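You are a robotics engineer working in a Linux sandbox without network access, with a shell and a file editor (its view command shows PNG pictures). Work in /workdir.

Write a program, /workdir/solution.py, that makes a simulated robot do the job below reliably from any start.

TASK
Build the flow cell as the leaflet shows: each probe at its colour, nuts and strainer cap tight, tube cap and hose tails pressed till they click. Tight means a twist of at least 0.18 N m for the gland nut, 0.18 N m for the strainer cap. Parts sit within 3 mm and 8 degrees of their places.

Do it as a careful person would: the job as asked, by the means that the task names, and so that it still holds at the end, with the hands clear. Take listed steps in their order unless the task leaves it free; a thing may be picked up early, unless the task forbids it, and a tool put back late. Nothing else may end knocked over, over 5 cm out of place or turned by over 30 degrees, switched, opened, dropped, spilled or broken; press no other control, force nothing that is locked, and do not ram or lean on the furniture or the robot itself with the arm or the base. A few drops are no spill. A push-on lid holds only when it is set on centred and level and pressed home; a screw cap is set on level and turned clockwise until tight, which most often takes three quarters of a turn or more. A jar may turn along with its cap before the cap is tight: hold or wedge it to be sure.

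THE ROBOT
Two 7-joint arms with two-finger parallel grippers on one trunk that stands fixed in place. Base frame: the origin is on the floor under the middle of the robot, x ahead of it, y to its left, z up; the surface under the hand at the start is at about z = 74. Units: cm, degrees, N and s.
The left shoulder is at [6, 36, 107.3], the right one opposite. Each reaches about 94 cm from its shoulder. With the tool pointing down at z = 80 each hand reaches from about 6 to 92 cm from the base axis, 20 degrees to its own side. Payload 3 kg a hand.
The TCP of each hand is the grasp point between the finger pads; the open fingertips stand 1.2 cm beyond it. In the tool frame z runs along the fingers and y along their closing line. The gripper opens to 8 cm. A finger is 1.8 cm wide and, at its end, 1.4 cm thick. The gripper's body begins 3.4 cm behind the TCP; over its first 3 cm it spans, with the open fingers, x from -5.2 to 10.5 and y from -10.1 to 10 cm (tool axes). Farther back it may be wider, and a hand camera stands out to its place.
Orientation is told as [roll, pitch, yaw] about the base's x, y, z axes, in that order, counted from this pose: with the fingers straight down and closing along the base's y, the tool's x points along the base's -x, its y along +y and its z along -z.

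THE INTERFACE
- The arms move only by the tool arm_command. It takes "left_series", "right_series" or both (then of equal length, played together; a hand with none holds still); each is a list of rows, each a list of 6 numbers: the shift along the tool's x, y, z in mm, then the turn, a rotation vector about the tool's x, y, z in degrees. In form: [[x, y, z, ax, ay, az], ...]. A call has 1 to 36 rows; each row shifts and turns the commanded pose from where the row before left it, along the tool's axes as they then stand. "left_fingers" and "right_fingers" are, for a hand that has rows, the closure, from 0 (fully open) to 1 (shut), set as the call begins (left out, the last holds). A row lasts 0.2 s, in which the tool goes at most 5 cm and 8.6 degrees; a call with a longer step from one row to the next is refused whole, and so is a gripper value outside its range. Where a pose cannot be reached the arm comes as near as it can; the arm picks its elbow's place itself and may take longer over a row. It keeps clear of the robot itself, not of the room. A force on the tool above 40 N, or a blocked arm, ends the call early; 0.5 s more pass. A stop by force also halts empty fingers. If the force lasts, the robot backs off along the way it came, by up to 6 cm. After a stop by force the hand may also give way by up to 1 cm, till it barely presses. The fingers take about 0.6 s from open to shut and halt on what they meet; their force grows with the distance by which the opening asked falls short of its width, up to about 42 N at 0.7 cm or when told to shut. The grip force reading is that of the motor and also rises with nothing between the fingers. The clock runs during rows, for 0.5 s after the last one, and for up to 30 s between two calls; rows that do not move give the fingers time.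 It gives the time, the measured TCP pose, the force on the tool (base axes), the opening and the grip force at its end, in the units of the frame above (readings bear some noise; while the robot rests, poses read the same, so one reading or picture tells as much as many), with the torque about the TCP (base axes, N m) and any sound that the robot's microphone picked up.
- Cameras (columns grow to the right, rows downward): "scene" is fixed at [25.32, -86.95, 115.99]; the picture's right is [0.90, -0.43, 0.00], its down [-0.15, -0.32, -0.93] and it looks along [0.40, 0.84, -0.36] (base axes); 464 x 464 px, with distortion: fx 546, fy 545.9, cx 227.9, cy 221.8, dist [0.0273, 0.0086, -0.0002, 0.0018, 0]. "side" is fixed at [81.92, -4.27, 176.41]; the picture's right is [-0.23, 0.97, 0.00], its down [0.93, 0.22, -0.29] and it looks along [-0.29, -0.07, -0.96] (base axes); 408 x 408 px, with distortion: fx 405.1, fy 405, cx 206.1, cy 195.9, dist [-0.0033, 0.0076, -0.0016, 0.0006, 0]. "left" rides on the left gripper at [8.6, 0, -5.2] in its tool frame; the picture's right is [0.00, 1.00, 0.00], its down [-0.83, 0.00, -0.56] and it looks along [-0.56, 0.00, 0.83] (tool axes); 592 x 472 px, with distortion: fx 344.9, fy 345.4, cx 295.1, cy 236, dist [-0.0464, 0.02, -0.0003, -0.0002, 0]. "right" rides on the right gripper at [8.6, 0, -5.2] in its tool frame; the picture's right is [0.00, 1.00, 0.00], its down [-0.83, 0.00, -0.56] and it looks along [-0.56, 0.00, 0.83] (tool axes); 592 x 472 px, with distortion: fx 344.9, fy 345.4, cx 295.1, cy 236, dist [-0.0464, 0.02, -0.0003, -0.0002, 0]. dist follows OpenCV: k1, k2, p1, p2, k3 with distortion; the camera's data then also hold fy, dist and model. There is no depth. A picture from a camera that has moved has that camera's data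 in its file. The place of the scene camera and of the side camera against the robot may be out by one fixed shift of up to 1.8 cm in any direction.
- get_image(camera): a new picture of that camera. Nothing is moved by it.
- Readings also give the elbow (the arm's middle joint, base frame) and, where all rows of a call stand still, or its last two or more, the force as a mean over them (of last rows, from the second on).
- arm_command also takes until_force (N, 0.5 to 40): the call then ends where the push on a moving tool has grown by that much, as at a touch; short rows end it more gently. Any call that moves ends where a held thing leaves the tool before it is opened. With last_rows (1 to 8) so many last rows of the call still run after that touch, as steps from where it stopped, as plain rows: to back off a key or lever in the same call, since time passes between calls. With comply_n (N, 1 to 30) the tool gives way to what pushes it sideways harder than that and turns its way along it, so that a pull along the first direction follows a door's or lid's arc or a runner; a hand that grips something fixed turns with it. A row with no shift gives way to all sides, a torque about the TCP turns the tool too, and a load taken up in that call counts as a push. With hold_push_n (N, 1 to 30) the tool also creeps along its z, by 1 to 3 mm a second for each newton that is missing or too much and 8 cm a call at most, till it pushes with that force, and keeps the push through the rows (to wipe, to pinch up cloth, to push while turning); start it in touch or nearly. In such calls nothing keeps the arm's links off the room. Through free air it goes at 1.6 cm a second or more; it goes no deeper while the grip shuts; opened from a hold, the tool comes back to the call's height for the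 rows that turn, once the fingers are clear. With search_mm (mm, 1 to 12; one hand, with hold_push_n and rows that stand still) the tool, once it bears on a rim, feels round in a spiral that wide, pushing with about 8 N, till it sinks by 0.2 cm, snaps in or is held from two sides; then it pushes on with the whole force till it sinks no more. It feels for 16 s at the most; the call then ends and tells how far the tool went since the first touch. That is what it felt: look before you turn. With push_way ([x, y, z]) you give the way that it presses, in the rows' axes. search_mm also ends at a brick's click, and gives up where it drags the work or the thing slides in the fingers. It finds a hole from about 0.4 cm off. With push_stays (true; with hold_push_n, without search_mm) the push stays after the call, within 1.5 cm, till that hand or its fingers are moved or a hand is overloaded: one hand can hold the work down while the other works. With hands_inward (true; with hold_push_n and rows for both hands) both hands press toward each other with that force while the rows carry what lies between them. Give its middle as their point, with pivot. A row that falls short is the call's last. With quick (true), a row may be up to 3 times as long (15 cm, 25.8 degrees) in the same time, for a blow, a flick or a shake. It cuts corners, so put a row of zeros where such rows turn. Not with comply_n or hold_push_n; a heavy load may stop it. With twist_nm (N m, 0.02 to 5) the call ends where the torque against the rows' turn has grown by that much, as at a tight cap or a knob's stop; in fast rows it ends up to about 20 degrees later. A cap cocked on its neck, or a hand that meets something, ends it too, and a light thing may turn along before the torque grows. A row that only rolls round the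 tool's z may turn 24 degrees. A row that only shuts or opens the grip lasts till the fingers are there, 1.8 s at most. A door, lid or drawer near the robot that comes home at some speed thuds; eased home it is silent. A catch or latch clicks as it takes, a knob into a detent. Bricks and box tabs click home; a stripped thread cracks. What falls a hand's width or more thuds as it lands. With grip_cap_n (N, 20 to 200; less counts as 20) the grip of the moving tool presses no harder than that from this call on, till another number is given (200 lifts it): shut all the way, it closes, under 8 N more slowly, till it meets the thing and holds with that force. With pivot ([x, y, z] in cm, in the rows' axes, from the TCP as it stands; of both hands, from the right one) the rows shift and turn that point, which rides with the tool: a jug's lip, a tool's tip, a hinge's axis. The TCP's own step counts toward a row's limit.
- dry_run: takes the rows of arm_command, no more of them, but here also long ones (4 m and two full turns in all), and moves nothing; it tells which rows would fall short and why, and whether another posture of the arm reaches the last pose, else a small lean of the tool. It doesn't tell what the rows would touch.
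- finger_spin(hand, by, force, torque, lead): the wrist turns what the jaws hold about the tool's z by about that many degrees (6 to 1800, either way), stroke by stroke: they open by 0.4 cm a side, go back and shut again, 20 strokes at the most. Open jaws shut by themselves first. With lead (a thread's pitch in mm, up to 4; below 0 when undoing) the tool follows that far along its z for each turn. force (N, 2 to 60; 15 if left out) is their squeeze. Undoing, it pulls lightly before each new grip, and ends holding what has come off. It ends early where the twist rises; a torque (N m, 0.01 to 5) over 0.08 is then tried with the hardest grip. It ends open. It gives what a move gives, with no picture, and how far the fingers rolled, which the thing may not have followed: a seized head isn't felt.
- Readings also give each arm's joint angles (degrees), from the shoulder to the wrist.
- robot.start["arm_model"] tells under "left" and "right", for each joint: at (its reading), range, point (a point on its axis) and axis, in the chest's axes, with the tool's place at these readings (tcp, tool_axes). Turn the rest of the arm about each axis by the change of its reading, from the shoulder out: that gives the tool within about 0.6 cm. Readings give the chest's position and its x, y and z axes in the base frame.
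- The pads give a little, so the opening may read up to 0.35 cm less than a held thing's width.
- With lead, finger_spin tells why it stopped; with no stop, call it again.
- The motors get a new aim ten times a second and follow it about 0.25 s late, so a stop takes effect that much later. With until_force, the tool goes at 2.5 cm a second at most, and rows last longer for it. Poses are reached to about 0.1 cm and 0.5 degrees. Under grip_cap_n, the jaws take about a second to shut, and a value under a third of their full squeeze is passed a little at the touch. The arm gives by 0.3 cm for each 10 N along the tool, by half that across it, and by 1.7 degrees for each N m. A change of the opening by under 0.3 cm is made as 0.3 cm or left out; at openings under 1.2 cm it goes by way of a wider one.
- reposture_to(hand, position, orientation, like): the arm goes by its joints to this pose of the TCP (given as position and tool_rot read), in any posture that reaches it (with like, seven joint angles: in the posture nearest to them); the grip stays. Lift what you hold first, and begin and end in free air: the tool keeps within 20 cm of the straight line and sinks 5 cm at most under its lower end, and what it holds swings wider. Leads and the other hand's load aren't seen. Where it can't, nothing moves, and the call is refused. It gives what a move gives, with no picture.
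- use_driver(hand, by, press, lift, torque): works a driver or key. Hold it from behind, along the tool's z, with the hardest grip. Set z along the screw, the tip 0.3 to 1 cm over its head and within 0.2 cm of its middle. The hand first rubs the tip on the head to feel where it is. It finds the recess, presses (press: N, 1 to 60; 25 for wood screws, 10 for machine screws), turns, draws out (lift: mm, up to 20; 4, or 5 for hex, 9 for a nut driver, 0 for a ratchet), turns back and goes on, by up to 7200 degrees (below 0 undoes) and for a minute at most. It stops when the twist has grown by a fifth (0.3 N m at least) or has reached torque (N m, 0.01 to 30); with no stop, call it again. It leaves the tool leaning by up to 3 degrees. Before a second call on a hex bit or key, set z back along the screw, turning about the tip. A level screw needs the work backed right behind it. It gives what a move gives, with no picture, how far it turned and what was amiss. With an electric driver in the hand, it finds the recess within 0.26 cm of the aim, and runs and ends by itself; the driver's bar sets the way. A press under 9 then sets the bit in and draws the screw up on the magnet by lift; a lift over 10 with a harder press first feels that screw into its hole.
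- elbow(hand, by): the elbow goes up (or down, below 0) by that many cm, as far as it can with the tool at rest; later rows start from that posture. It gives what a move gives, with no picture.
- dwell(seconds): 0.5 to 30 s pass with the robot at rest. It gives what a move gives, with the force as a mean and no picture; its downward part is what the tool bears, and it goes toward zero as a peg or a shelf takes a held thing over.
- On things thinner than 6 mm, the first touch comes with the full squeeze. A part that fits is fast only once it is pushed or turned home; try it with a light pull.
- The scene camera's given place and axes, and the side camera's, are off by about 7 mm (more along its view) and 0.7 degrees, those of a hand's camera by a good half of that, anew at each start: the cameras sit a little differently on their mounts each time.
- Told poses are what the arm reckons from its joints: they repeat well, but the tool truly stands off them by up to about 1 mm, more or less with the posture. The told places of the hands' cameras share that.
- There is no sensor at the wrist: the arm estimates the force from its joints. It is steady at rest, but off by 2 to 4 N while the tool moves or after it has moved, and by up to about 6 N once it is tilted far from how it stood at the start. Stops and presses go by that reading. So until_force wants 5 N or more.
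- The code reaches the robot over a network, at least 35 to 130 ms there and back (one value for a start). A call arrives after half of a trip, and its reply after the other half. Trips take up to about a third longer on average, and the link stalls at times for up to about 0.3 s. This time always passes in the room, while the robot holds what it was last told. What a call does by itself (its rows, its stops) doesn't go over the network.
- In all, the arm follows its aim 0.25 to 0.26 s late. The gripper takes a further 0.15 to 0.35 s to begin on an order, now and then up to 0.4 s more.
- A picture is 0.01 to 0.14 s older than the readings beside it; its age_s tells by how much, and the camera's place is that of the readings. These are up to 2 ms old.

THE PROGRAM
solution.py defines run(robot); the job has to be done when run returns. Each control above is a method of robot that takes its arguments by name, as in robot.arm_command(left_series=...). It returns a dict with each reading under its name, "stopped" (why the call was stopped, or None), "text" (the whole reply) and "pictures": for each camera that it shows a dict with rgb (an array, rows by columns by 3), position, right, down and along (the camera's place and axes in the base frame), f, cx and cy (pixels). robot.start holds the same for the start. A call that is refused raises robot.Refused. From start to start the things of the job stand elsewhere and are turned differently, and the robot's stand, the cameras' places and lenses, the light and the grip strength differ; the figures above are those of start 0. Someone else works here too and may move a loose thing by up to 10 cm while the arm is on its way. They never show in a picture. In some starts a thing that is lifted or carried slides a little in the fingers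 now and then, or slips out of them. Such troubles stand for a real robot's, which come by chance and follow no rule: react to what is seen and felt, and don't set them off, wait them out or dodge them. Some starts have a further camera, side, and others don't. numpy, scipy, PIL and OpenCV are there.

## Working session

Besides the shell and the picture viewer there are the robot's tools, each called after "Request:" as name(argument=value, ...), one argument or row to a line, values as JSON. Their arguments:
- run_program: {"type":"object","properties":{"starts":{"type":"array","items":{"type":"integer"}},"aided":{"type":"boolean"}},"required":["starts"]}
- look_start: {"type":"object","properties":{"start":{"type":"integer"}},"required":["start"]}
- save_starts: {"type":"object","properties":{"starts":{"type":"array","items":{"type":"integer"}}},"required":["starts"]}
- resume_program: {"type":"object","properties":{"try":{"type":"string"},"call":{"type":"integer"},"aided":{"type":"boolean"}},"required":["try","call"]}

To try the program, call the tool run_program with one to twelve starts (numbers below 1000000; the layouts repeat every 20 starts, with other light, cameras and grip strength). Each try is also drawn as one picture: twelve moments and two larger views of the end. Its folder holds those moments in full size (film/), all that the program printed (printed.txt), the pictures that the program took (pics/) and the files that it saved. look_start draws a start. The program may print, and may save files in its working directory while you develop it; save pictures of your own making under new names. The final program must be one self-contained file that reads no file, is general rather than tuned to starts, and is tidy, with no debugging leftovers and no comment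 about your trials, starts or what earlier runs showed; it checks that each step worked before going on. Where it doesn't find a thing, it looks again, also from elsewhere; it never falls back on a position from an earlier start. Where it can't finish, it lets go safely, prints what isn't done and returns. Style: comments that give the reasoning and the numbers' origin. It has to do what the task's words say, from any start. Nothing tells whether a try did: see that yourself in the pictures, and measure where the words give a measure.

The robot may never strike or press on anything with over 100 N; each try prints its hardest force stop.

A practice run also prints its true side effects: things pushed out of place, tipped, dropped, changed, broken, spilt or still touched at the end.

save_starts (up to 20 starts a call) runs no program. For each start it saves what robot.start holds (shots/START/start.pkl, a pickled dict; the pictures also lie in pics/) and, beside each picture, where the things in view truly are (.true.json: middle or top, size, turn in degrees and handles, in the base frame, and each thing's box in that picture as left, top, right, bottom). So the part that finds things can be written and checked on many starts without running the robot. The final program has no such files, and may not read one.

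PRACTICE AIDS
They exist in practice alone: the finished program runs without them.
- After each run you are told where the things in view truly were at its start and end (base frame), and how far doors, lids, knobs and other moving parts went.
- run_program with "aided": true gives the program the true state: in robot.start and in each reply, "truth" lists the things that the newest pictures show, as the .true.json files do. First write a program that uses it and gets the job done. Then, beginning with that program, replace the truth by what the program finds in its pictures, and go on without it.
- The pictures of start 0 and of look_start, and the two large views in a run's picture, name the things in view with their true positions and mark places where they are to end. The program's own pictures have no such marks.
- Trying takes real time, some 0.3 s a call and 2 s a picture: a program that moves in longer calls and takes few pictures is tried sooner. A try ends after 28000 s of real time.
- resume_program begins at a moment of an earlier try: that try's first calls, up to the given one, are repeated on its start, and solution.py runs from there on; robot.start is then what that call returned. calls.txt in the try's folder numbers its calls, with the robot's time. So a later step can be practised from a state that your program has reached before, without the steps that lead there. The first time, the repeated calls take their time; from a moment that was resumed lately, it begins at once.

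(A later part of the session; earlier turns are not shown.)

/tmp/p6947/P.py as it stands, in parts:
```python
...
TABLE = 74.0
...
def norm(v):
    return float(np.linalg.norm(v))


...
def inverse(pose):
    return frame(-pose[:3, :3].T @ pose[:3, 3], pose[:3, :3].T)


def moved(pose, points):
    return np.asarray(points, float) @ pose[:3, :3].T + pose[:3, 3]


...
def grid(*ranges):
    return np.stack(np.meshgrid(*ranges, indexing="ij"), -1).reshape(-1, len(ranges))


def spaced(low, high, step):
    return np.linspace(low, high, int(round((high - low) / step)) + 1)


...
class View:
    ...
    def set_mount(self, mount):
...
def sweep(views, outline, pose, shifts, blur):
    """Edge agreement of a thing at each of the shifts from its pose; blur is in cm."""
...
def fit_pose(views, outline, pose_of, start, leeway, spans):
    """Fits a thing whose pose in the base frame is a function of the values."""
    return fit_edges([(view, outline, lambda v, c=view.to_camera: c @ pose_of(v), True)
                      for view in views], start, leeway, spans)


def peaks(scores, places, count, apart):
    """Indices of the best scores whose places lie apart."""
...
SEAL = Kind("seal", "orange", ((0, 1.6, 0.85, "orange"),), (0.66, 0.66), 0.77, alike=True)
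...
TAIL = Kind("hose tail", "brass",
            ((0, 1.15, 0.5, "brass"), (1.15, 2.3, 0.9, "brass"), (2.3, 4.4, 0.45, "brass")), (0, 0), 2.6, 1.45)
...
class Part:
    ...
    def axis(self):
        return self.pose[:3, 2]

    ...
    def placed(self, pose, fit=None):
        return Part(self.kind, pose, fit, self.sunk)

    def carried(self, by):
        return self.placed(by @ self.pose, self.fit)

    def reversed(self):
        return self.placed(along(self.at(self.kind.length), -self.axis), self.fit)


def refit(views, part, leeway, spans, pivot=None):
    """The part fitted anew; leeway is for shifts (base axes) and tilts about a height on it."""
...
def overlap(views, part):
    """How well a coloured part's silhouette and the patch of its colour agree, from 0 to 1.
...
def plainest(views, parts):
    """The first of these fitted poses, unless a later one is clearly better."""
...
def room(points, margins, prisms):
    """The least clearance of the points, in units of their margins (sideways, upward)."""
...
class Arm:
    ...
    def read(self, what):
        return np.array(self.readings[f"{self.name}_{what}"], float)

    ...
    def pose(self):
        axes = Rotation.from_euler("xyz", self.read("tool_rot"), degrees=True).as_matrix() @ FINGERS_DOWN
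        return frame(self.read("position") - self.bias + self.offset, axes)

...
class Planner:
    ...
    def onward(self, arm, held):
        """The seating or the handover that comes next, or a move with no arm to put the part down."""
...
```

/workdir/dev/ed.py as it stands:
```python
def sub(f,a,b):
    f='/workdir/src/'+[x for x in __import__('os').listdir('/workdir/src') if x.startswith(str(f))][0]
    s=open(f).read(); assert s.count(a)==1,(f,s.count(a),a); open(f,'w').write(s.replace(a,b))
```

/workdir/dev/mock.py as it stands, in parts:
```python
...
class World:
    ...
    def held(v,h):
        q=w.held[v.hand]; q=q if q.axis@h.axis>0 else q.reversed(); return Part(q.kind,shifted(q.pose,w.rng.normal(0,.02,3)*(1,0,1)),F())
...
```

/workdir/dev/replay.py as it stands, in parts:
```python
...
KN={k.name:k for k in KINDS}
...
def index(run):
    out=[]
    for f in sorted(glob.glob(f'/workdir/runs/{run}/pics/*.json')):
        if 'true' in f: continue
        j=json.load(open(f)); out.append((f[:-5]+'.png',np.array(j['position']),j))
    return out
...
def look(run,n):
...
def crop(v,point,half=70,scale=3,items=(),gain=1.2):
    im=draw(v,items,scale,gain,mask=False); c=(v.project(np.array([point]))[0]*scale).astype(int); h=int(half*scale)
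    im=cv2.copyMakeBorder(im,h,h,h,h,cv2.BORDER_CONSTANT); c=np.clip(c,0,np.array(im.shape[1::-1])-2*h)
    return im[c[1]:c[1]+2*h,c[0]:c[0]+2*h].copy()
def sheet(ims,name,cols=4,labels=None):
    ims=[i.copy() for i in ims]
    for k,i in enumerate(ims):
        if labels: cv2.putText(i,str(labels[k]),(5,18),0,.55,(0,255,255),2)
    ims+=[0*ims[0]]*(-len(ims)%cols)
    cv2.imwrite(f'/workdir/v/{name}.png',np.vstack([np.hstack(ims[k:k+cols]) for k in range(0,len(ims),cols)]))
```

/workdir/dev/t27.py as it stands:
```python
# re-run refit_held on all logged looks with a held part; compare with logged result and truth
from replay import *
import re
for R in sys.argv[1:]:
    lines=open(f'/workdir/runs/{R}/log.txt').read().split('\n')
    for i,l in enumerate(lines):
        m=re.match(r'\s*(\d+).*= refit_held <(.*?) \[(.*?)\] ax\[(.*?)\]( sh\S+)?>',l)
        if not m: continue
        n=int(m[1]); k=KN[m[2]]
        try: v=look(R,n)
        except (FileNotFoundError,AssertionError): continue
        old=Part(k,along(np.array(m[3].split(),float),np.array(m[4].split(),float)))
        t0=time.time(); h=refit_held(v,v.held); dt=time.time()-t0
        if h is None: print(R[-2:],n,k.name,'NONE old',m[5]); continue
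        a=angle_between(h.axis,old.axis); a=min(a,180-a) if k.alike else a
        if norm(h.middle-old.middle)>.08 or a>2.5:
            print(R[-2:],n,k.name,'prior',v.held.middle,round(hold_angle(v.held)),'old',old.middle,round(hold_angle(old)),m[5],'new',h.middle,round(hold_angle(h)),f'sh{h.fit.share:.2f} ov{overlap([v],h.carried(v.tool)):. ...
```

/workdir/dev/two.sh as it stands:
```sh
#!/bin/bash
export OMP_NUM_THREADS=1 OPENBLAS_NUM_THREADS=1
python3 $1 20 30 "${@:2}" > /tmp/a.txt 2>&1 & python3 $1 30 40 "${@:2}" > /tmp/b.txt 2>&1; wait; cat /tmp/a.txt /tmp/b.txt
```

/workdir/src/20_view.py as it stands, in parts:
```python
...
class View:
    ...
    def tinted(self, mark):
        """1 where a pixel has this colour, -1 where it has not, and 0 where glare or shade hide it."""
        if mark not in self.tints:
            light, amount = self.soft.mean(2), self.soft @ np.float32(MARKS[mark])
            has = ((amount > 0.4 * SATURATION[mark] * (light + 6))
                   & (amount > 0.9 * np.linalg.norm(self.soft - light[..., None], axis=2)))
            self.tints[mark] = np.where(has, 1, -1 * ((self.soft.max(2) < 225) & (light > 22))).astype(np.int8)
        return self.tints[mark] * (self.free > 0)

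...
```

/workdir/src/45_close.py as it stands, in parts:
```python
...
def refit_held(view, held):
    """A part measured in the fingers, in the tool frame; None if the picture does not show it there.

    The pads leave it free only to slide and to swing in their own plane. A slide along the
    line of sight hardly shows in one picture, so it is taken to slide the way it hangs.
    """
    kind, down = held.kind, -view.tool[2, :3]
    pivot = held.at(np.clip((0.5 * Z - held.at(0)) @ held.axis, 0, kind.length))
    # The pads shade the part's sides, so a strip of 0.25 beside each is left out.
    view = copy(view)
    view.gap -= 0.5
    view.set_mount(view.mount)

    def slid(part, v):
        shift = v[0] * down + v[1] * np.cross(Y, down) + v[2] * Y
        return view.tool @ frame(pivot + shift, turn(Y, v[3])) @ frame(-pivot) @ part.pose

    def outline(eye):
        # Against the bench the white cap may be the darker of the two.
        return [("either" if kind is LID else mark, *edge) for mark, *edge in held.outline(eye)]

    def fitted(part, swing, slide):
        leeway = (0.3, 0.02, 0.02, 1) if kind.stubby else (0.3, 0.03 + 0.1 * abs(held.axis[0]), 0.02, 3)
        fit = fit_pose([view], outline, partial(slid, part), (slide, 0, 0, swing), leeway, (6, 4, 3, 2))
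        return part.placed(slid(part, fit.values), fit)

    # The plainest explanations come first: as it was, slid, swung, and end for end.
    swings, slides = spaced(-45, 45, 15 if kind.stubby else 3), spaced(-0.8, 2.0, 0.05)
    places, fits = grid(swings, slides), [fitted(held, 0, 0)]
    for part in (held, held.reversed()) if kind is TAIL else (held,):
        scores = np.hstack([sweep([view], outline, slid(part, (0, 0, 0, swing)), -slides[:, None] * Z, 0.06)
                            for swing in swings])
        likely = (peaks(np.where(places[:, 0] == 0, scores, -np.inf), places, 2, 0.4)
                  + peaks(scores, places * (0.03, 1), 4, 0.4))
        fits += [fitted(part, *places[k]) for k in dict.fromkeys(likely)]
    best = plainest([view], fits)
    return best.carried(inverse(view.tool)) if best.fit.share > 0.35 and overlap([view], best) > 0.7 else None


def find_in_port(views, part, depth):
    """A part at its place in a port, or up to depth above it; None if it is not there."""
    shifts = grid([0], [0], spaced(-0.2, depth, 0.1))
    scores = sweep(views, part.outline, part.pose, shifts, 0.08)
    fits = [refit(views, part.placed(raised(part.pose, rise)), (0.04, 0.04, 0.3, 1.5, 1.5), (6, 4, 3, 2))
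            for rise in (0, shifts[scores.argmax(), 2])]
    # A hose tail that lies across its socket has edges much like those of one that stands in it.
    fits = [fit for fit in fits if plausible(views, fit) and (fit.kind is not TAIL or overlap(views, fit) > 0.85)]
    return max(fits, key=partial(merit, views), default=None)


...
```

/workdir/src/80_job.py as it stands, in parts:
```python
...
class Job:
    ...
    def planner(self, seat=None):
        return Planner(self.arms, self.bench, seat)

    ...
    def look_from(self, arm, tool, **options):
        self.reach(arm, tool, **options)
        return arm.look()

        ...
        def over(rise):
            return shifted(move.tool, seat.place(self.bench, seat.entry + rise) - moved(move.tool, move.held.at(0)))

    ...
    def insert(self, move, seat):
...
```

```bash
cd /workdir && cat dev/t24.py; (python3 dev/t27.py 011_start63 011_start64 > /tmp/a.txt 2>&1 &  python3 dev/t27.py 011_start65 011_start69 > /tmp/b.txt 2>&1; wait; cat /tmp/a.txt /tmp/b.txt); python3 dev/t24.py 011_start62 140 381 434 437 447 450 452
```

```text
from replay import *
R=sys.argv[1]; ims=[];L=[]
for n in map(int,sys.argv[2:]):
    v=look(R,n); items=[]; p=moved(v.tool,(0,0,2.5))
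    if v.held:
        h=refit_held(v,v.held); items=[(h.outline,v.tool@h.pose)]; p=moved(v.tool,h.middle)
    ims.append(crop(v,p,110,2,items)); L.append(n)
sheet(ims,'a',4,L)
63 148 red probe prior [0.42 0.01 2.67] -12 old [0.42 0.01 2.67] -12  sh0.70 new [0.22 0.01 2.79] -5 sh0.69 ov0.93 0.3s
63 412 sight tube prior [0.03 0.   3.68] 0 old [-0.01 -0.01  3.63] 0  sh0.66 new [-2.29 -0.02  3.89] 47 sh0.74 ov1.00 0.2s
63 415 sight tube prior [ 0.01 -0.01  3.63] 0 old [0.02 0.   3.63] 1  sh0.50 new [-2.25 -0.    3.87] 47 sh0.65 ov1.00 0.2s
63 434 float prior [ 0.05 -0.01  1.06] 0 old [ 0.05 -0.01  1.06] 1  sh0.78 new [-0.23 -0.01  1.55] 30 sh0.63 ov0.94 0.1s
64 61 seal prior [0.65 0.   1.15] -54 old [0.73 0.01 0.45] -54  sh0.39 new [0.57 0.   0.75] -39 sh0.55 ov0.96 0.1s
64 200 red probe prior [-0.04 -0.    2.46] 0 old [-0.03  0.    2.47] 0  sh0.70 new [-0.22 -0.01  2.58] 6 sh0.73 ov0.94 0.3s
64 203 red probe prior [-0.04 -0.    2.47] 0 old [-0.04  0.    2.47] 0  sh0.71 new [-0.38 -0.02  2.71] 10 sh0.54 ov0.96 0.3s
64 468 sight tube prior [-0.01  0.    3.67] 0 old [-0.02  0.    3.6 ] 0  sh0.75 new [-2.27 -0.    4.74] 46 sh0.80 ov1.00 0.2s
64 486 float prior [0.04 0.   1.16] 0 old [-0.07  0.    1.14] 10  sh0.65 new [-0.29  0.    1.53] 30 sh0.55 ov0.96 0.1s
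64 534 hose tail NONE old None
64 536 hose tail NONE old  sh0.36
64 538 hose tail prior [-0.77  0.    1.27] -92 old [-0.77  0.02  1.31] -94  sh0.46 new [-0.25  0.01  1.65] 95 sh0.40 ov0.90 0.2s
64 540 hose tail NONE old  sh0.43
64 550 hose tail prior [-0.02  0.    1.7 ] 0 old [-0.03 -0.02  1.68] -1  sh0.61 new [-0.06 -0.01  1.96] 19 sh0.64 ov0.80 0.2s
64 553 hose tail prior [-0.03 -0.02  1.68] -1 old [-0.02 -0.02  1.7 ] -1  sh0.69 new [-0.04 -0.02  2.67] -180 sh0.66 ov0.92 0.2s
64 555 hose tail prior [-0.02 -0.02  1.7 ] -1 old [-0.01 -0.03  1.64] -2  sh0.71 new [ 0.32 -0.05  2.43] 163 sh0.62 ov0.95 0.2s
64 558 hose tail prior [-0.01 -0.03  1.64] -2 old [ 0.02 -0.04  1.61] -4  sh0.66 new [ 0.38 -0.05  2.42] 160 sh0.59 ov0.95 0.2s
64 561 hose tail prior [ 0.02 -0.04  1.61] -4 old [ 0.06 -0.05  1.55] -5  sh0.65 new [ 0.42 -0.06  2.38] 158 sh0.50 ov0.95 0.2s
64 569 hose tail prior [ 0.05 -0.05  1.55] -5 old [-0.16 -0.03  1.22] 4  sh0.65 new [ 0.1  -0.05  1.94] 174 sh0.53 ov0.90 0.2s
64 572 hose tail prior [-0.16 -0.03  1.21] 4 old [-0.16 -0.02  1.22] 4  sh0.76 new [-0.11 -0.03  2.16] 174 sh0.57 ov0.96 0.2s
64 574 hose tail prior [-0.17 -0.02  1.21] 4 old [-0.15 -0.02  1.13] 2  sh0.69 new [-0.1  -0.03  2.2 ] 173 sh0.61 ov0.99 0.2s
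64 577 hose tail prior [-0.15 -0.02  1.13] 2 old [-0.14 -0.01  1.13] 1  sh0.69 new [-0.04 -0.01  2.1 ] 168 sh0.69 ov0.97 0.2s
64 580 hose tail prior [-0.14 -0.01  1.13] 1 old [-0.13  0.    1.12] 0  sh0.67 new [-0.04 -0.01  2.19] 171 sh0.61 ov0.99 0.2s
64 588 hose tail prior [-0.13 -0.    1.12] 0 old [-0.18  0.    0.97] 3  sh0.51 new [-0.11 -0.    1.9 ] 179 sh0.51 ov0.89 0.3s
64 591 hose tail prior [-0.17  0.    0.97] 4 old [-0.19  0.    1.04] 6  sh0.76 new [-0.25  0.    2.24] -177 sh0.47 ov0.95 0.2s
64 593 hose tail prior [-0.19  0.    1.04] 6 old [-0.19  0.    1.07] 6  sh0.67 new [-0.4   0.    2.07] -164 sh0.50 ov0.97 0.3s
64 601 hose tail prior [-0.2   0.    1.07] 6 old [-0.17 -0.01  0.63] 7  sh0.45 new [-0.28 -0.    1.74] -173 sh0.55 ov0.93 0.3s
64 604 hose tail prior [-0.16 -0.01  0.62] 7 old [-0.41 -0.01  1.99] 39  sh0.64 new [-0.35 -0.01  2.02] -173 sh0.57 ov0.93 0.2s
64 635 hose tail prior [-0.78 -0.    0.34] -93 old [-0.76  0.    0.33] -93  sh0.82 new [-0.84 -0.    0.31] -91 sh0.84 ov0.93 0.2s
65 148 red probe prior [ 0.   -0.01  2.47] 0 old [-0.01 -0.01  2.48] 0  sh0.68 new [-0.16  0.    2.58] 5 sh0.74 ov0.92 0.3s
65 513 hose tail NONE old  sh0.74
65 515 hose tail NONE old  sh0.49
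65 518 hose tail NONE old  sh0.45
```

View /workdir/v/a.png

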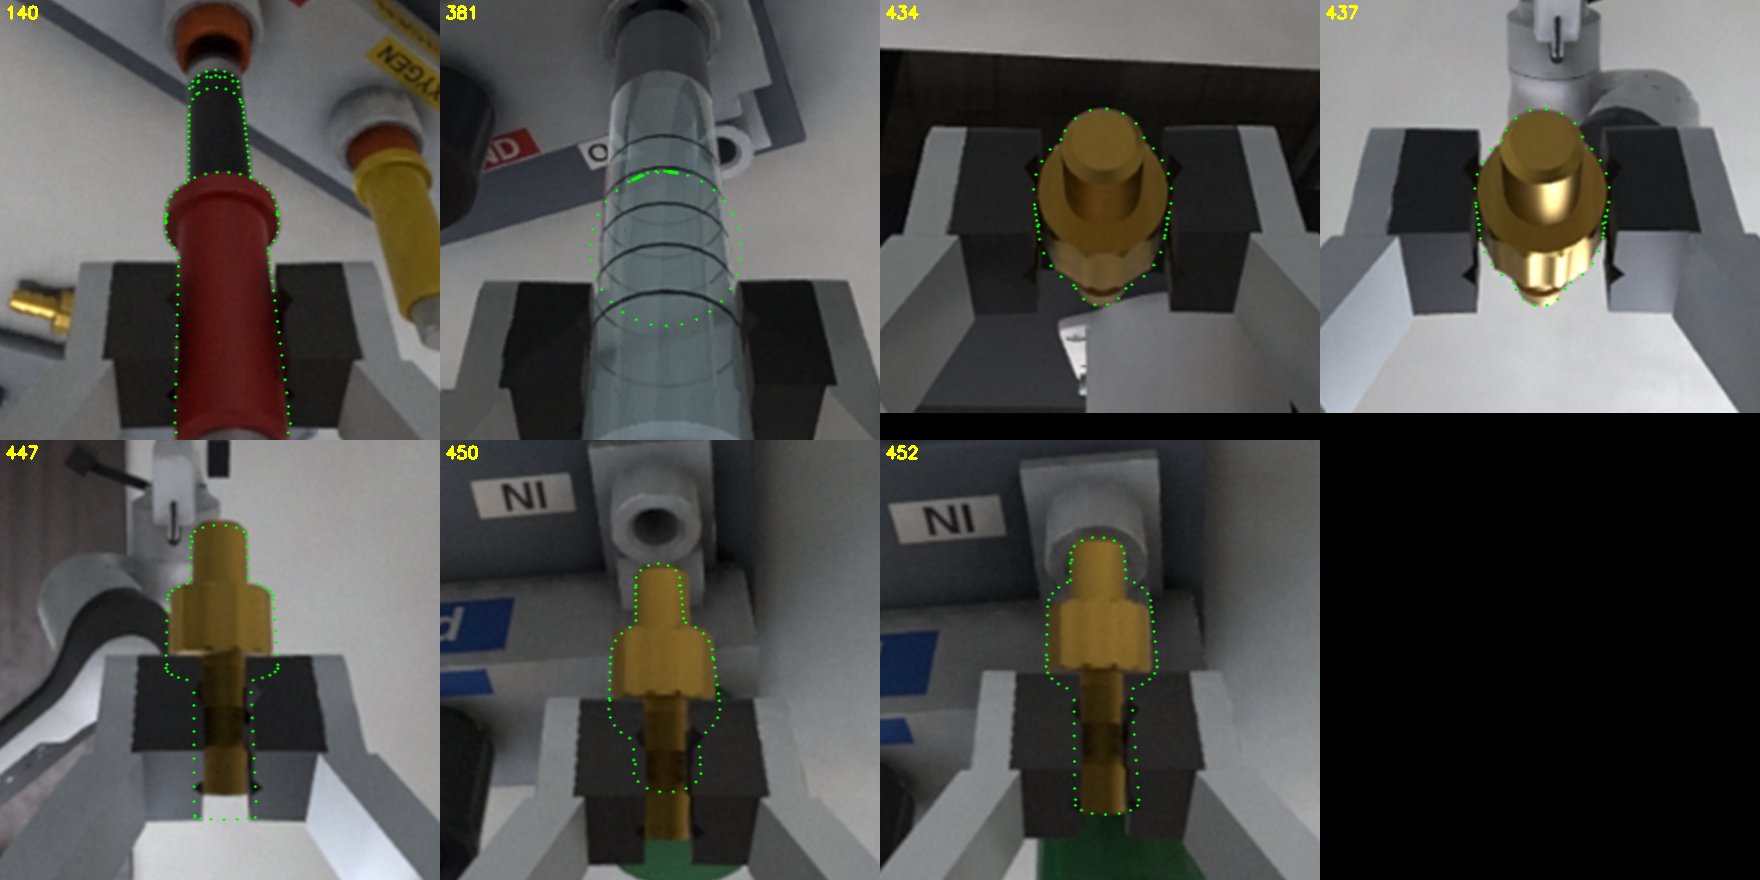

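```bash
cd /workdir && cat > /tmp/ed2.py <<'EOF'
import sys
sys.path.insert(0,'dev')
from ed import sub
sub(45,'''    # The pads shade the part's sides, so a strip of 0.25 beside each is left out.
    view = copy(view)
    view.gap -= 0.5
    view.set_mount(view.mount)
''','''    # The pads shade the part's sides, so edges within 0.25 of them are left out.
    narrow = copy(view)
    narrow.gap -= 0.5
    narrow.set_mount(view.mount)
''')
s=open('src/45_close.py').read()
i=s.index("    def fitted(part, swing, slide):"); j=s.index("def find_in_port")
s=s[:i]+'''    def fitted(part, swing, slide):
        leeway = (0.3, 0.02, 0.02, 1) if kind.stubby else (0.3, 0.03 + 0.1 * abs(held.axis[0]), 0.02, 3)
        fit = fit_pose([narrow], outline, partial(slid, part), (slide, 0, 0, swing), leeway, (6, 4, 3, 2))
        return part.placed(slid(part, fit.values), fit)

    def likely(part, swings, count):
        slides = spaced(-0.8, 2.0, 0.05)
        places = grid(swings, slides)
        scores = np.hstack([sweep([narrow], outline, slid(part, (0, 0, 0, swing)), -slides[:, None] * Z, 0.06)
                            for swing in swings])
        return [fitted(part, *places[k]) for k in peaks(scores, places * (0.03, 1), count, 0.4)]

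    best = plainest([view], [fitted(held, 0, 0), *likely(held, [0], 2)])
    # A swing shows only faintly, so it is believed only where the colour clearly asks for it.
    if (agreement := overlap([view], best)) < 0.85:
        swung = [part for way in ((held, held.reversed()) if kind is TAIL else (held,))
                 for part in likely(way, spaced(-45, 45, 15 if kind.stubby else 5), 6)
                 if part.fit.share > 0.35 and overlap([view], part) > max(0.85, agreement + 0.08)]
        best = max(swung, key=partial(merit, [view]), default=best)
    return best.carried(inverse(view.tool)) if best.fit.share > 0.35 and overlap([view], best) > 0.7 else None


'''+s[j:]
open('src/45_close.py','w').write(s)
sub(20,'''        """1 where a pixel has this colour, -1 where it has not, and 0 where glare or shade hide it."""''','''        """1 where a pixel has this colour, -1 where it has not, and 0 where glare, shade or a finger may hide it."""''')
sub(20,'''        return self.tints[mark] * (self.free > 0)''','''        return np.where(self.free, self.tints[mark], self.tints[mark] > 0)''')
EOF
python3 /tmp/ed2.py; cat > dev/t28.py <<'EOF'
# overlap/share stats of refit_held per kind
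from replay import *
import re
S={}
for R in sys.argv[1:]:
    for l in open(f'/workdir/runs/{R}/log.txt').read().split('\n'):
        m=re.match(r'\s*(\d+).*= refit_held <(.*?) \[(.*?)\] ax\[(.*?)\]( sh\S+)?>',l)
        if not m: continue
        n=int(m[1]); k=KN[m[2]]
        try: v=look(R,n)
        except (FileNotFoundError,AssertionError): continue
        h=refit_held(v,v.held)
        S.setdefault(k.name,[]).append(f"{R[-2:]}:{n}:None" if h is None else f"{R[-2:]}:{n}:{h.fit.share:.2f}/{overlap([v],h.carried(v.tool)):.2f}" if h.fit.share<.5 or overlap([v],h.carried(v.tool))<.9 else '.')
for k,x in S.items(): print(k,' '.join(x))
EOF
export OMP_NUM_THREADS=1; (python3 dev/t27.py 011_start62 011_start63 011_start64 > /tmp/a.txt 2>&1 &  python3 dev/t27.py 011_start65 011_start67 011_start69 > /tmp/b.txt 2>&1; wait; cat /tmp/a.txt /tmp/b.txt); (python3 dev/t28.py 011_start62 011_start63 011_start64 > /tmp/a.txt 2>&1 &  python3 dev/t28.py 011_start65 011_start67 011_start69 > /tmp/b.txt 2>&1; wait; cat /tmp/a.txt /tmp/b.txt)
```

```text
62 434 hose tail prior [-0.7   0.    0.59] -102 old [-0.49  0.01  1.26] -132  sh0.79 new [-0.74 -0.01  0.64] -101 sh0.73 ov0.97 0.1s
62 437 hose tail prior [-0.49  0.01  1.26] -132 old [-0.48  0.02  1.26] -132  sh0.64 new [-0.92  0.01  0.78] -101 sh0.74 ov0.97 0.2s
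63 434 float prior [ 0.05 -0.01  1.06] 0 old [ 0.05 -0.01  1.06] 1  sh0.78 new [-0.23 -0.01  1.55] 30 sh0.63 ov0.92 0.1s
64 61 seal prior [0.65 0.   1.15] -54 old [0.73 0.01 0.45] -54  sh0.39 new [0.57 0.   0.75] -39 sh0.55 ov0.96 0.1s
64 486 float prior [0.04 0.   1.16] 0 old [-0.07  0.    1.14] 10  sh0.65 new [-0.29  0.    1.53] 30 sh0.55 ov0.96 0.1s
64 488 float prior [-0.07 -0.    1.15] 10 old [-0.08  0.    1.16] 10  sh0.65 new [-0.3  -0.    1.47] 25 sh0.50 ov0.95 0.1s
64 490 float prior [-0.07 -0.    1.16] 10 old [-0.08  0.    1.16] 10  sh0.64 new [-0.33  0.    1.6 ] 25 sh0.39 ov0.92 0.1s
64 493 float prior [-0.08 -0.    1.17] 10 old [-0.08  0.    1.17] 10  sh0.67 new [-0.31  0.    1.5 ] 25 sh0.53 ov0.95 0.1s
64 534 hose tail prior [-0.7   0.    1.15] -78 old [-0.7   0.    1.15] -78 None new [-0.87  0.01  2.4 ] 122 sh0.41 ov0.87 0.2s
64 536 hose tail prior [-0.7   0.    1.15] -78 old [-0.77  0.    1.28] -92  sh0.36 new [-0.26  0.01  1.66] 95 sh0.39 ov0.89 0.2s
64 538 hose tail prior [-0.77  0.    1.27] -92 old [-0.77  0.02  1.31] -94  sh0.46 new [-0.27  0.01  1.66] 96 sh0.39 ov0.89 0.2s
64 540 hose tail prior [-0.78  0.02  1.3 ] -94 old [-0.76  0.02  1.3 ] -93  sh0.43 new [-0.26  0.02  1.64] 95 sh0.38 ov0.89 0.2s
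64 550 hose tail prior [-0.02  0.    1.7 ] 0 old [-0.03 -0.02  1.68] -1  sh0.61 new [-0.03 -0.01  2.06] 25 sh0.59 ov0.86 0.2s
64 553 hose tail prior [-0.03 -0.02  1.68] -1 old [-0.02 -0.02  1.7 ] -1  sh0.69 new [ 0.29 -0.03  2.5 ] 164 sh0.60 ov0.97 0.2s
64 555 hose tail prior [-0.02 -0.02  1.7 ] -1 old [-0.01 -0.03  1.64] -2  sh0.71 new [ 0.32 -0.05  2.43] 163 sh0.62 ov0.95 0.2s
64 558 hose tail prior [-0.01 -0.03  1.64] -2 old [ 0.02 -0.04  1.61] -4  sh0.66 new [ 0.38 -0.05  2.42] 160 sh0.59 ov0.96 0.2s
64 561 hose tail prior [ 0.02 -0.04  1.61] -4 old [ 0.06 -0.05  1.55] -5  sh0.65 new [ 0.42 -0.06  2.38] 158 sh0.50 ov0.95 0.2s
64 569 hose tail prior [ 0.05 -0.05  1.55] -5 old [-0.16 -0.03  1.22] 4  sh0.65 new [ 0.1  -0.05  1.94] 174 sh0.53 ov0.91 0.2s
64 572 hose tail prior [-0.16 -0.03  1.21] 4 old [-0.16 -0.02  1.22] 4  sh0.76 new [-0.1  -0.03  2.14] 173 sh0.59 ov0.96 0.2s
64 574 hose tail prior [-0.17 -0.02  1.21] 4 old [-0.15 -0.02  1.13] 2  sh0.69 new [-0.1  -0.03  2.2 ] 173 sh0.61 ov0.99 0.3s
64 577 hose tail prior [-0.15 -0.02  1.13] 2 old [-0.14 -0.01  1.13] 1  sh0.69 new [-0.04 -0.01  2.1 ] 168 sh0.69 ov0.97 0.3s
64 580 hose tail prior [-0.14 -0.01  1.13] 1 old [-0.13  0.    1.12] 0  sh0.67 new [-0.04 -0.01  2.19] 170 sh0.61 ov0.99 0.2s
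64 588 hose tail prior [-0.13 -0.    1.12] 0 old [-0.18  0.    0.97] 3  sh0.51 new [-0.22 -0.01  1.9 ] -170 sh0.55 ov0.90 0.3s
64 591 hose tail prior [-0.17  0.    0.97] 4 old [-0.19  0.    1.04] 6  sh0.76 new [-0.19  0.01  1.99] 178 sh0.58 ov0.92 0.2s
64 593 hose tail prior [-0.19  0.    1.04] 6 old [-0.19  0.    1.07] 6  sh0.67 new [-0.4   0.    2.07] -164 sh0.48 ov0.98 0.3s
64 601 hose tail prior [-0.2   0.    1.07] 6 old [-0.17 -0.01  0.63] 7  sh0.45 new [-0.29 -0.01  1.75] -172 sh0.55 ov0.94 0.2s
64 604 hose tail prior [-0.16 -0.01  0.62] 7 old [-0.41 -0.01  1.99] 39  sh0.64 new [-0.35 -0.01  2.02] -173 sh0.57 ov0.93 0.2s
65 498 hose tail prior [-0.69  0.    1.07] -78 old [-0.76  0.01  1.2 ] -89  sh0.63 new [-0.76  0.01  0.98] -80 sh0.38 ov0.86 0.1s
65 513 hose tail NONE old  sh0.74
65 515 hose tail NONE old  sh0.49
65 518 hose tail NONE old  sh0.45
67 330 strainer cap prior [0.01 0.   1.7 ] 0 old [-0.17 -0.01  1.84] 9  sh0.70 new [-0.02  0.01  1.71] 1 sh0.47 ov0.93 0.1s
seal . . . . . . . . . . . . 63:61:0.66/0.81 . . . . . . . . . . . . . . . . 64:140:0.56/0.84 . .
blue probe . . . . . . . . . .
yellow probe . . . . . . . . .
red probe . . 62:140:0.72/0.86 . . 63:148:0.70/0.87 . . 64:200:0.70/0.87 64:203:0.71/0.87
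nut . . . . . . . . . . . . . . . . . . . . . . . . . . . . . .
screen . . . . . . . . .
strainer cap . . . . . . 64:418:0.49/0.84 . .
sight tube . 62:379:0.49/1.00 62:381:0.42/1.00 . 63:415:0.50/1.00 . . . .
float . . . . 63:432:0.78/0.87 . . . 64:490:0.39/0.92 .
tube cap . . . . . . . . . .
hose tail . . . . . . . . . . . . . . . 63:515:0.49/0.95 63:517:0.47/0.96 . . . . 64:534:0.41/0.87 64:536:0.39/0.89 64:538:0.39/0.89 64:540:0.38/0.89 64:550:0.59/0.86 . . . 64:561:0.50/0.95 . . . . . . . 64:593:0.48/0.98 . . . . . . .
seal . . . . . . . . . 65:89:0.68/0.82 . . . . . . . . . 67:83:0.50/0.95 . . . . . . . . 69:85:0.55/0.88 69:88:0.55/0.88
blue probe . . . . . .
yellow probe . . . . . .
red probe . 65:146:0.80/0.90 65:148:0.68/0.85 . . 67:138:0.68/0.85
nut . . . . . . . . . . . . . . . . . .
screen . . . . . . . .
strainer cap . . . 67:330:0.47/0.93 . . . .
sight tube . . . . . .
float . . . . . .
tube cap . . . . . .
hose tail . . . . . . 65:498:0.38/0.86 . . 65:513:None 65:515:None 65:518:None . . . . . . . .
```

```bash
cd /workdir && cat > dev/t29.py <<'EOF'
from replay import *
ims=[];L=[]
for a in sys.argv[1:]:
    s,n=a.split(':'); v=look(f'011_start{s}' if len(s)<4 else s,int(n)); items=[]; p=moved(v.tool,(0,0,2))
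    if v.held:
        items=[(v.held.outline,v.tool@v.held.pose,(0,0,255))]
        h=refit_held(v,v.held)
        if h: items+=[(h.outline,v.tool@h.pose)]
    ims.append(crop(v,p,100,2.1,items)); L.append(a)
sheet(ims,'a',4,L)
EOF
python3 dev/t29.py 63:434 64:486 64:61 65:498 64:534 64:553 65:148 63:148
```

```text
(no output)
```

View /workdir/v/a.png

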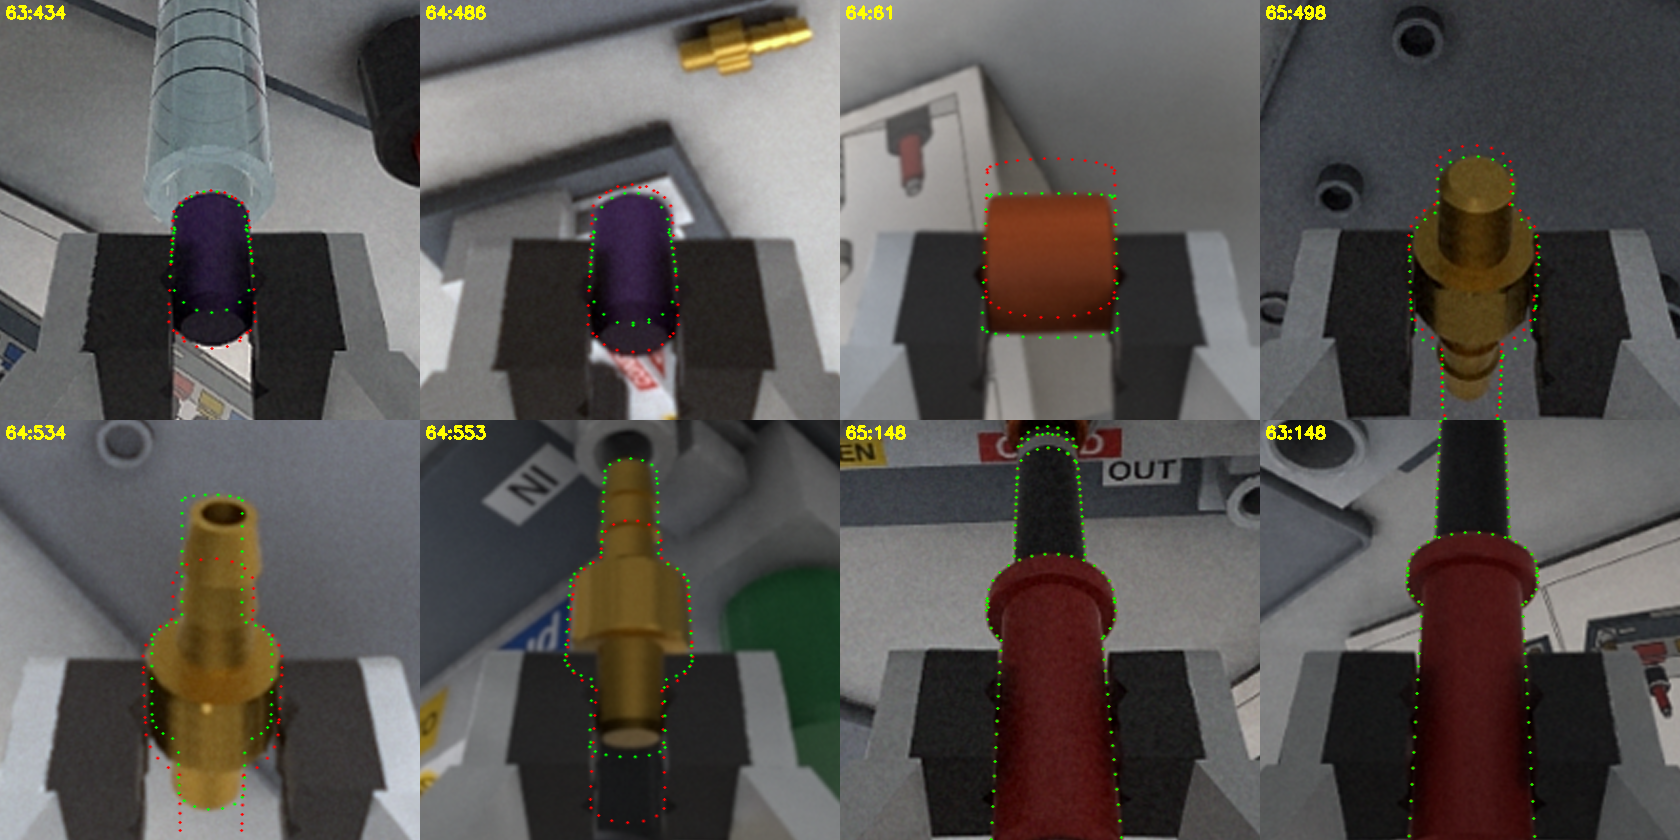

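```bash
cd /workdir && cat > /tmp/ed3.py <<'EOF'
import sys
sys.path.insert(0,'dev')
from ed import sub
sub(45,'''    # A swing shows only faintly, so it is believed only where the colour clearly asks for it.
    if (agreement := overlap([view], best)) < 0.85:
        swung = [part for way in ((held, held.reversed()) if kind is TAIL else (held,))
                 for part in likely(way, spaced(-45, 45, 15 if kind.stubby else 5), 6)
                 if part.fit.share > 0.35 and overlap([view], part) > max(0.85, agreement + 0.08)]
''','''    # A swing shows only faintly: it takes a bright colour to tell it, and a clearly better match.
    if kind in (SEAL, TAIL) and (agreement := overlap([view], best)) < 0.93:
        swung = [part for way in ((held, held.reversed()) if kind is TAIL else (held,))
                 for part in likely(way, spaced(-45, 45, 15 if kind.stubby else 5), 6)
                 if part.fit.share > 0.35 and overlap([view], part) > max(0.85, agreement + 0.06)]
''')
EOF
python3 /tmp/ed3.py; export OMP_NUM_THREADS=1; (python3 dev/t27.py 011_start62 011_start63 011_start64 > /tmp/a.txt 2>&1 &  python3 dev/t27.py 011_start65 011_start67 011_start69 > /tmp/b.txt 2>&1; wait; cat /tmp/a.txt /tmp/b.txt | cut -c1-170)
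```

```text
62 434 hose tail prior [-0.7   0.    0.59] -102 old [-0.49  0.01  1.26] -132  sh0.79 new [-0.74 -0.01  0.64] -101 sh0.73 ov0.97 0.1s
62 437 hose tail prior [-0.49  0.01  1.26] -132 old [-0.48  0.02  1.26] -132  sh0.64 new [-0.92  0.01  0.78] -101 sh0.74 ov0.97 0.2s
64 61 seal prior [0.65 0.   1.15] -54 old [0.73 0.01 0.45] -54  sh0.39 new [0.57 0.   0.75] -39 sh0.55 ov0.96 0.2s
64 486 float prior [0.04 0.   1.16] 0 old [-0.07  0.    1.14] 10  sh0.65 new [ 0.04 -0.    1.  ] 0 sh0.59 ov0.74 0.1s
64 534 hose tail prior [-0.7   0.    1.15] -78 old [-0.7   0.    1.15] -78 None new [-0.87  0.01  2.4 ] 122 sh0.41 ov0.87 0.2s
64 536 hose tail prior [-0.7   0.    1.15] -78 old [-0.77  0.    1.28] -92  sh0.36 new [-0.26  0.01  1.66] 95 sh0.39 ov0.89 0.3s
64 538 hose tail prior [-0.77  0.    1.27] -92 old [-0.77  0.02  1.31] -94  sh0.46 new [-0.27  0.01  1.66] 96 sh0.39 ov0.89 0.3s
64 540 hose tail prior [-0.78  0.02  1.3 ] -94 old [-0.76  0.02  1.3 ] -93  sh0.43 new [-0.26  0.02  1.64] 95 sh0.38 ov0.89 0.3s
64 550 hose tail prior [-0.02  0.    1.7 ] 0 old [-0.03 -0.02  1.68] -1  sh0.61 new [-0.03 -0.01  2.06] 25 sh0.59 ov0.86 0.3s
64 553 hose tail prior [-0.03 -0.02  1.68] -1 old [-0.02 -0.02  1.7 ] -1  sh0.69 new [ 0.29 -0.03  2.5 ] 164 sh0.60 ov0.97 0.3s
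64 555 hose tail prior [-0.02 -0.02  1.7 ] -1 old [-0.01 -0.03  1.64] -2  sh0.71 new [ 0.32 -0.05  2.43] 163 sh0.62 ov0.95 0.2s
64 558 hose tail prior [-0.01 -0.03  1.64] -2 old [ 0.02 -0.04  1.61] -4  sh0.66 new [ 0.38 -0.05  2.42] 160 sh0.59 ov0.96 0.3s
64 561 hose tail prior [ 0.02 -0.04  1.61] -4 old [ 0.06 -0.05  1.55] -5  sh0.65 new [ 0.42 -0.06  2.38] 158 sh0.50 ov0.95 0.2s
64 569 hose tail prior [ 0.05 -0.05  1.55] -5 old [-0.16 -0.03  1.22] 4  sh0.65 new [ 0.1  -0.05  1.94] 174 sh0.53 ov0.91 0.3s
64 572 hose tail prior [-0.16 -0.03  1.21] 4 old [-0.16 -0.02  1.22] 4  sh0.76 new [-0.1  -0.03  2.14] 173 sh0.59 ov0.96 0.3s
64 574 hose tail prior [-0.17 -0.02  1.21] 4 old [-0.15 -0.02  1.13] 2  sh0.69 new [-0.1  -0.03  2.2 ] 173 sh0.61 ov0.99 0.3s
64 577 hose tail prior [-0.15 -0.02  1.13] 2 old [-0.14 -0.01  1.13] 1  sh0.69 new [-0.04 -0.01  2.1 ] 168 sh0.69 ov0.97 0.3s
64 580 hose tail prior [-0.14 -0.01  1.13] 1 old [-0.13  0.    1.12] 0  sh0.67 new [-0.04 -0.01  2.19] 170 sh0.61 ov0.99 0.3s
64 588 hose tail prior [-0.13 -0.    1.12] 0 old [-0.18  0.    0.97] 3  sh0.51 new [-0.22 -0.01  1.9 ] -170 sh0.55 ov0.90 0.3s
64 591 hose tail prior [-0.17  0.    0.97] 4 old [-0.19  0.    1.04] 6  sh0.76 new [-0.19  0.01  1.99] 178 sh0.58 ov0.92 0.3s
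64 593 hose tail prior [-0.19  0.    1.04] 6 old [-0.19  0.    1.07] 6  sh0.67 new [-0.4   0.    2.07] -164 sh0.48 ov0.98 0.3s
64 601 hose tail prior [-0.2   0.    1.07] 6 old [-0.17 -0.01  0.63] 7  sh0.45 new [-0.29 -0.01  1.75] -172 sh0.55 ov0.94 0.3s
64 604 hose tail prior [-0.16 -0.01  0.62] 7 old [-0.41 -0.01  1.99] 39  sh0.64 new [-0.35 -0.01  2.02] -173 sh0.57 ov0.93 0.3s
65 513 hose tail NONE old  sh0.74
65 515 hose tail NONE old  sh0.49
65 518 hose tail NONE old  sh0.45
67 330 strainer cap prior [0.01 0.   1.7 ] 0 old [-0.17 -0.01  1.84] 9  sh0.70 new [-0.02  0.01  1.71] 1 sh0.47 ov0.93 0.1s
```

```bash
cd /workdir && cat > /tmp/ed4.py <<'EOF'
import sys
sys.path.insert(0,'dev')
from ed import sub
sub(45,'''"""A part measured in the fingers, in the tool frame; None if the picture does not show it there.
''','''"""A part measured in the fingers, in the tool frame; as it was, if the picture does not show it well.
''')
sub(45,"> 0.7 else None","> 0.7 else held")
sub(70,"cost += 1.5 * max(0, 1 - room(sight, (0.8, 0.8), prisms))","cost += 4 * max(0, 1 - room(sight, (1.0, 0.8), prisms))")
sub(60,'''        self.held_gap = 0.0
''','''        self.held_gap = 0.0
        self.setbacks = 0            # how many steps have failed since it was gripped
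''')
sub(60,"self.held, self.held_gap = held, self.gap","self.held, self.held_gap, self.setbacks = held, self.gap, 0")
sub(80,'''        move = self.planner(seat if arm.held.kind is seat.kind else None).onward(arm, arm.held)
''','''        # After two setbacks the part may not be held as the picture suggests; a new grasp settles that.
        wanted = arm.held.kind is seat.kind and arm.setbacks < 2
        move = self.planner(seat if wanted else None).onward(arm, arm.held)
''')
sub(80,'''            self.arm.mishaps.append(self.arm.aim)
''','''            self.arm.mishaps.append(self.arm.aim)
            self.arm.setbacks += 1
''')
sub(80,'''            view = self.look_from(arm, over(rise))
''','''            view = self.look_from(arm, over(rise), **({"until_force": 12} if attempt else {}))
''')
sub(80,'''            end = refit([taker.look()], replace(part, sunk=new.kind.tips - 0.3), (0.15, 0.15, 0.15, 2, 2), (8, 5, 3, 2), top)
''','''            end = replace(part, sunk=new.kind.tips - 0.3)
            end = refit([taker.look()], end, (0.15, 0.15, 0.15, 2, 2), (8, 5, 3, 2), top)
''')
sub(40,'''    lying = peaks(scores, axes, 3, 0.7) + peaks(np.where(axes @ axes[scores.argmax()] < -0.7, scores, -np.inf), axes, 1, 1)
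''','''    opposed = np.where(axes @ axes[scores.argmax()] < -0.7, scores, -np.inf)
    lying = peaks(scores, axes, 3, 0.7) + peaks(opposed, axes, 1, 1)
''')
sub(20,'''        width = np.clip(round(2 * blur * view.focal[0] / norm(view.eye - (*pose[:2, 3], max(pose[2, 3], TABLE)))) / 2, 1.5, 5)
''','''        distance = norm(view.eye - (*pose[:2, 3], max(pose[2, 3], TABLE)))
        width = np.clip(round(2 * blur * view.focal[0] / distance) / 2, 1.5, 5)
''')
EOF
python3 /tmp/ed4.py; awk 'length>120{print FILENAME": "FNR": "length}' src/*.py; cat dev/t9.py | head -30; time dev/two.sh dev/t9.py 2>&1 | tail -30
```

```text
src/40_parts.py: 297: 123
from prog import *
cal=load('dev/cal.pkl'); out={}
for s in range(int(sys.argv[1]),int(sys.argv[2])):
  B=bench_of(s); T=[t for t in start(s)['truth'] if t['name'] in NAMES]; line=f'{s}'; F=[]
  for h in SIDE:
    vs=[view(f'data/{s}/{h}_s{i}.pkl',cal[s,h][0]) for i in range(3)]; t0=time.time()
    F+=find_parts(vs,WANT[h],B); line+=f' {time.time()-t0:.0f}s'
  used=set(); worst=0
  for t in T:
    c=[p for p in F if p.kind is NAMES[t['name']] and norm(p.middle-t['centre'])<1]
    if not c: line+=f' MISS {t["name"]} {t["centre"]}'; continue
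    p=c[0]; used.add(p); worst=max(worst,norm(p.middle-t['centre'])); tilt=angle_between(p.axis,Z)
    if abs(tilt-t['tilt'])>8 or norm(p.middle-t['centre'])>.35: line+=f' OFF {t["name"]} {tilt:.0f}/{t["tilt"]} {p.middle-t["centre"]}'
  for p in F:
    if p not in used: line+=f' +{p.kind.name} {state(p)} {p.middle.round(1)} {p.fit.share:.2f}'
  print(line,f'worst {worst:.2f} n={len(F)} minshare {min((round(p.fit.share,2),p.kind.name) for p in F)}',flush=True); out[s]=[(p.kind.name,p.pose) for p in F]
pickle.dump(out,open(f'dev/parts{sys.argv[1]}.pkl','wb'))
20 12s 5s +hose tail L [ 59.3 -36.8  75.6] 0.80 worst 0.24 n=16 minshare (np.float64(0.55), 'blue probe')
21 10s 9s +hose tail L [ 54.6 -25.6  75.6] 0.72 worst 0.19 n=16 minshare (np.float64(0.6), 'sight tube')
22 13s 5s +hose tail L [ 52.8 -42.9  75.4] 0.74 worst 0.20 n=16 minshare (np.float64(0.62), 'blue probe')
23 12s 5s +hose tail L [ 65.8 -36.2  75.4] 0.75 worst 0.17 n=16 minshare (np.float64(0.58), 'blue probe')
24 11s 4s +hose tail L [ 56.1 -40.4  75.3] 0.71 worst 0.16 n=16 minshare (np.float64(0.6), 'blue probe')
25 11s 7s +hose tail L [ 53.4 -35.6  75.2] 0.61 worst 0.17 n=16 minshare (np.float64(0.61), 'hose tail')
26 11s 6s +hose tail L [ 51.8 -31.3  74.9] 0.72 worst 0.24 n=16 minshare (np.float64(0.63), 'yellow probe')
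27 12s 13s +hose tail U [ 56.7 -23.2  76.8] 0.81 worst 0.29 n=16 minshare (np.float64(0.56), 'sight tube')
28 12s 13s +hose tail L [ 55.7 -33.1  75.5] 0.76 worst 0.14 n=16 minshare (np.float64(0.53), 'sight tube')
29 10s 9s +hose tail L [ 55.5 -24.2  75.5] 0.76 worst 0.23 n=16 minshare (np.float64(0.63), 'red probe')
30 9s 7s +hose tail L [ 55.4 -18.1  75.5] 0.82 worst 0.21 n=16 minshare (np.float64(0.62), 'red probe')
31 11s 23s OFF probe seal 87/0 [ 0.21  0.19 -0.21] +hose tail L [ 54.2 -38.8  75.4] 0.79 worst 0.36 n=16 minshare (np.float64(0.51), 'seal')
32 11s 16s +hose tail L [ 55.5 -38.4  75.4] 0.75 worst 0.31 n=16 minshare (np.float64(0.58), 'sight tube')
33 11s 7s +hose tail L [ 57.6 -14.6  75.6] 0.85 worst 0.33 n=16 minshare (np.float64(0.58), 'red probe')
34 12s 33s +hose tail L [ 51.3 -37.7  75.5] 0.71 worst 0.24 n=16 minshare (np.float64(0.57), 'blue probe')
35 10s 6s +hose tail L [ 52.8 -31.5  74.9] 0.73 worst 0.25 n=16 minshare (np.float64(0.6), 'blue probe')
36 12s 8s OFF probe seal 90/0 [0.08 0.06 0.13] +hose tail L [ 53.3 -29.3  75.3] 0.67 worst 0.16 n=16 minshare (np.float64(0.49), 'seal')
37 12s 22s +hose tail L [ 50.4 -41.1  75.1] 0.72 worst 0.13 n=16 minshare (np.float64(0.56), 'sight tube')
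38 12s 5s OFF probe seal 91/0 [ 0.02 -0.2   0.16] +hose tail L [ 57.6 -38.1  75.6] 0.82 worst 0.26 n=16 minshare (np.float64(0.59), 'blue probe')
39 12s 9s +hose tail L [ 54.4 -31.5  75.5] 0.70 worst 0.16 n=16 minshare (np.float64(0.6), 'sight tube')
real	4m10.230s
user	7m17.568s
sys	0m0.545s
```

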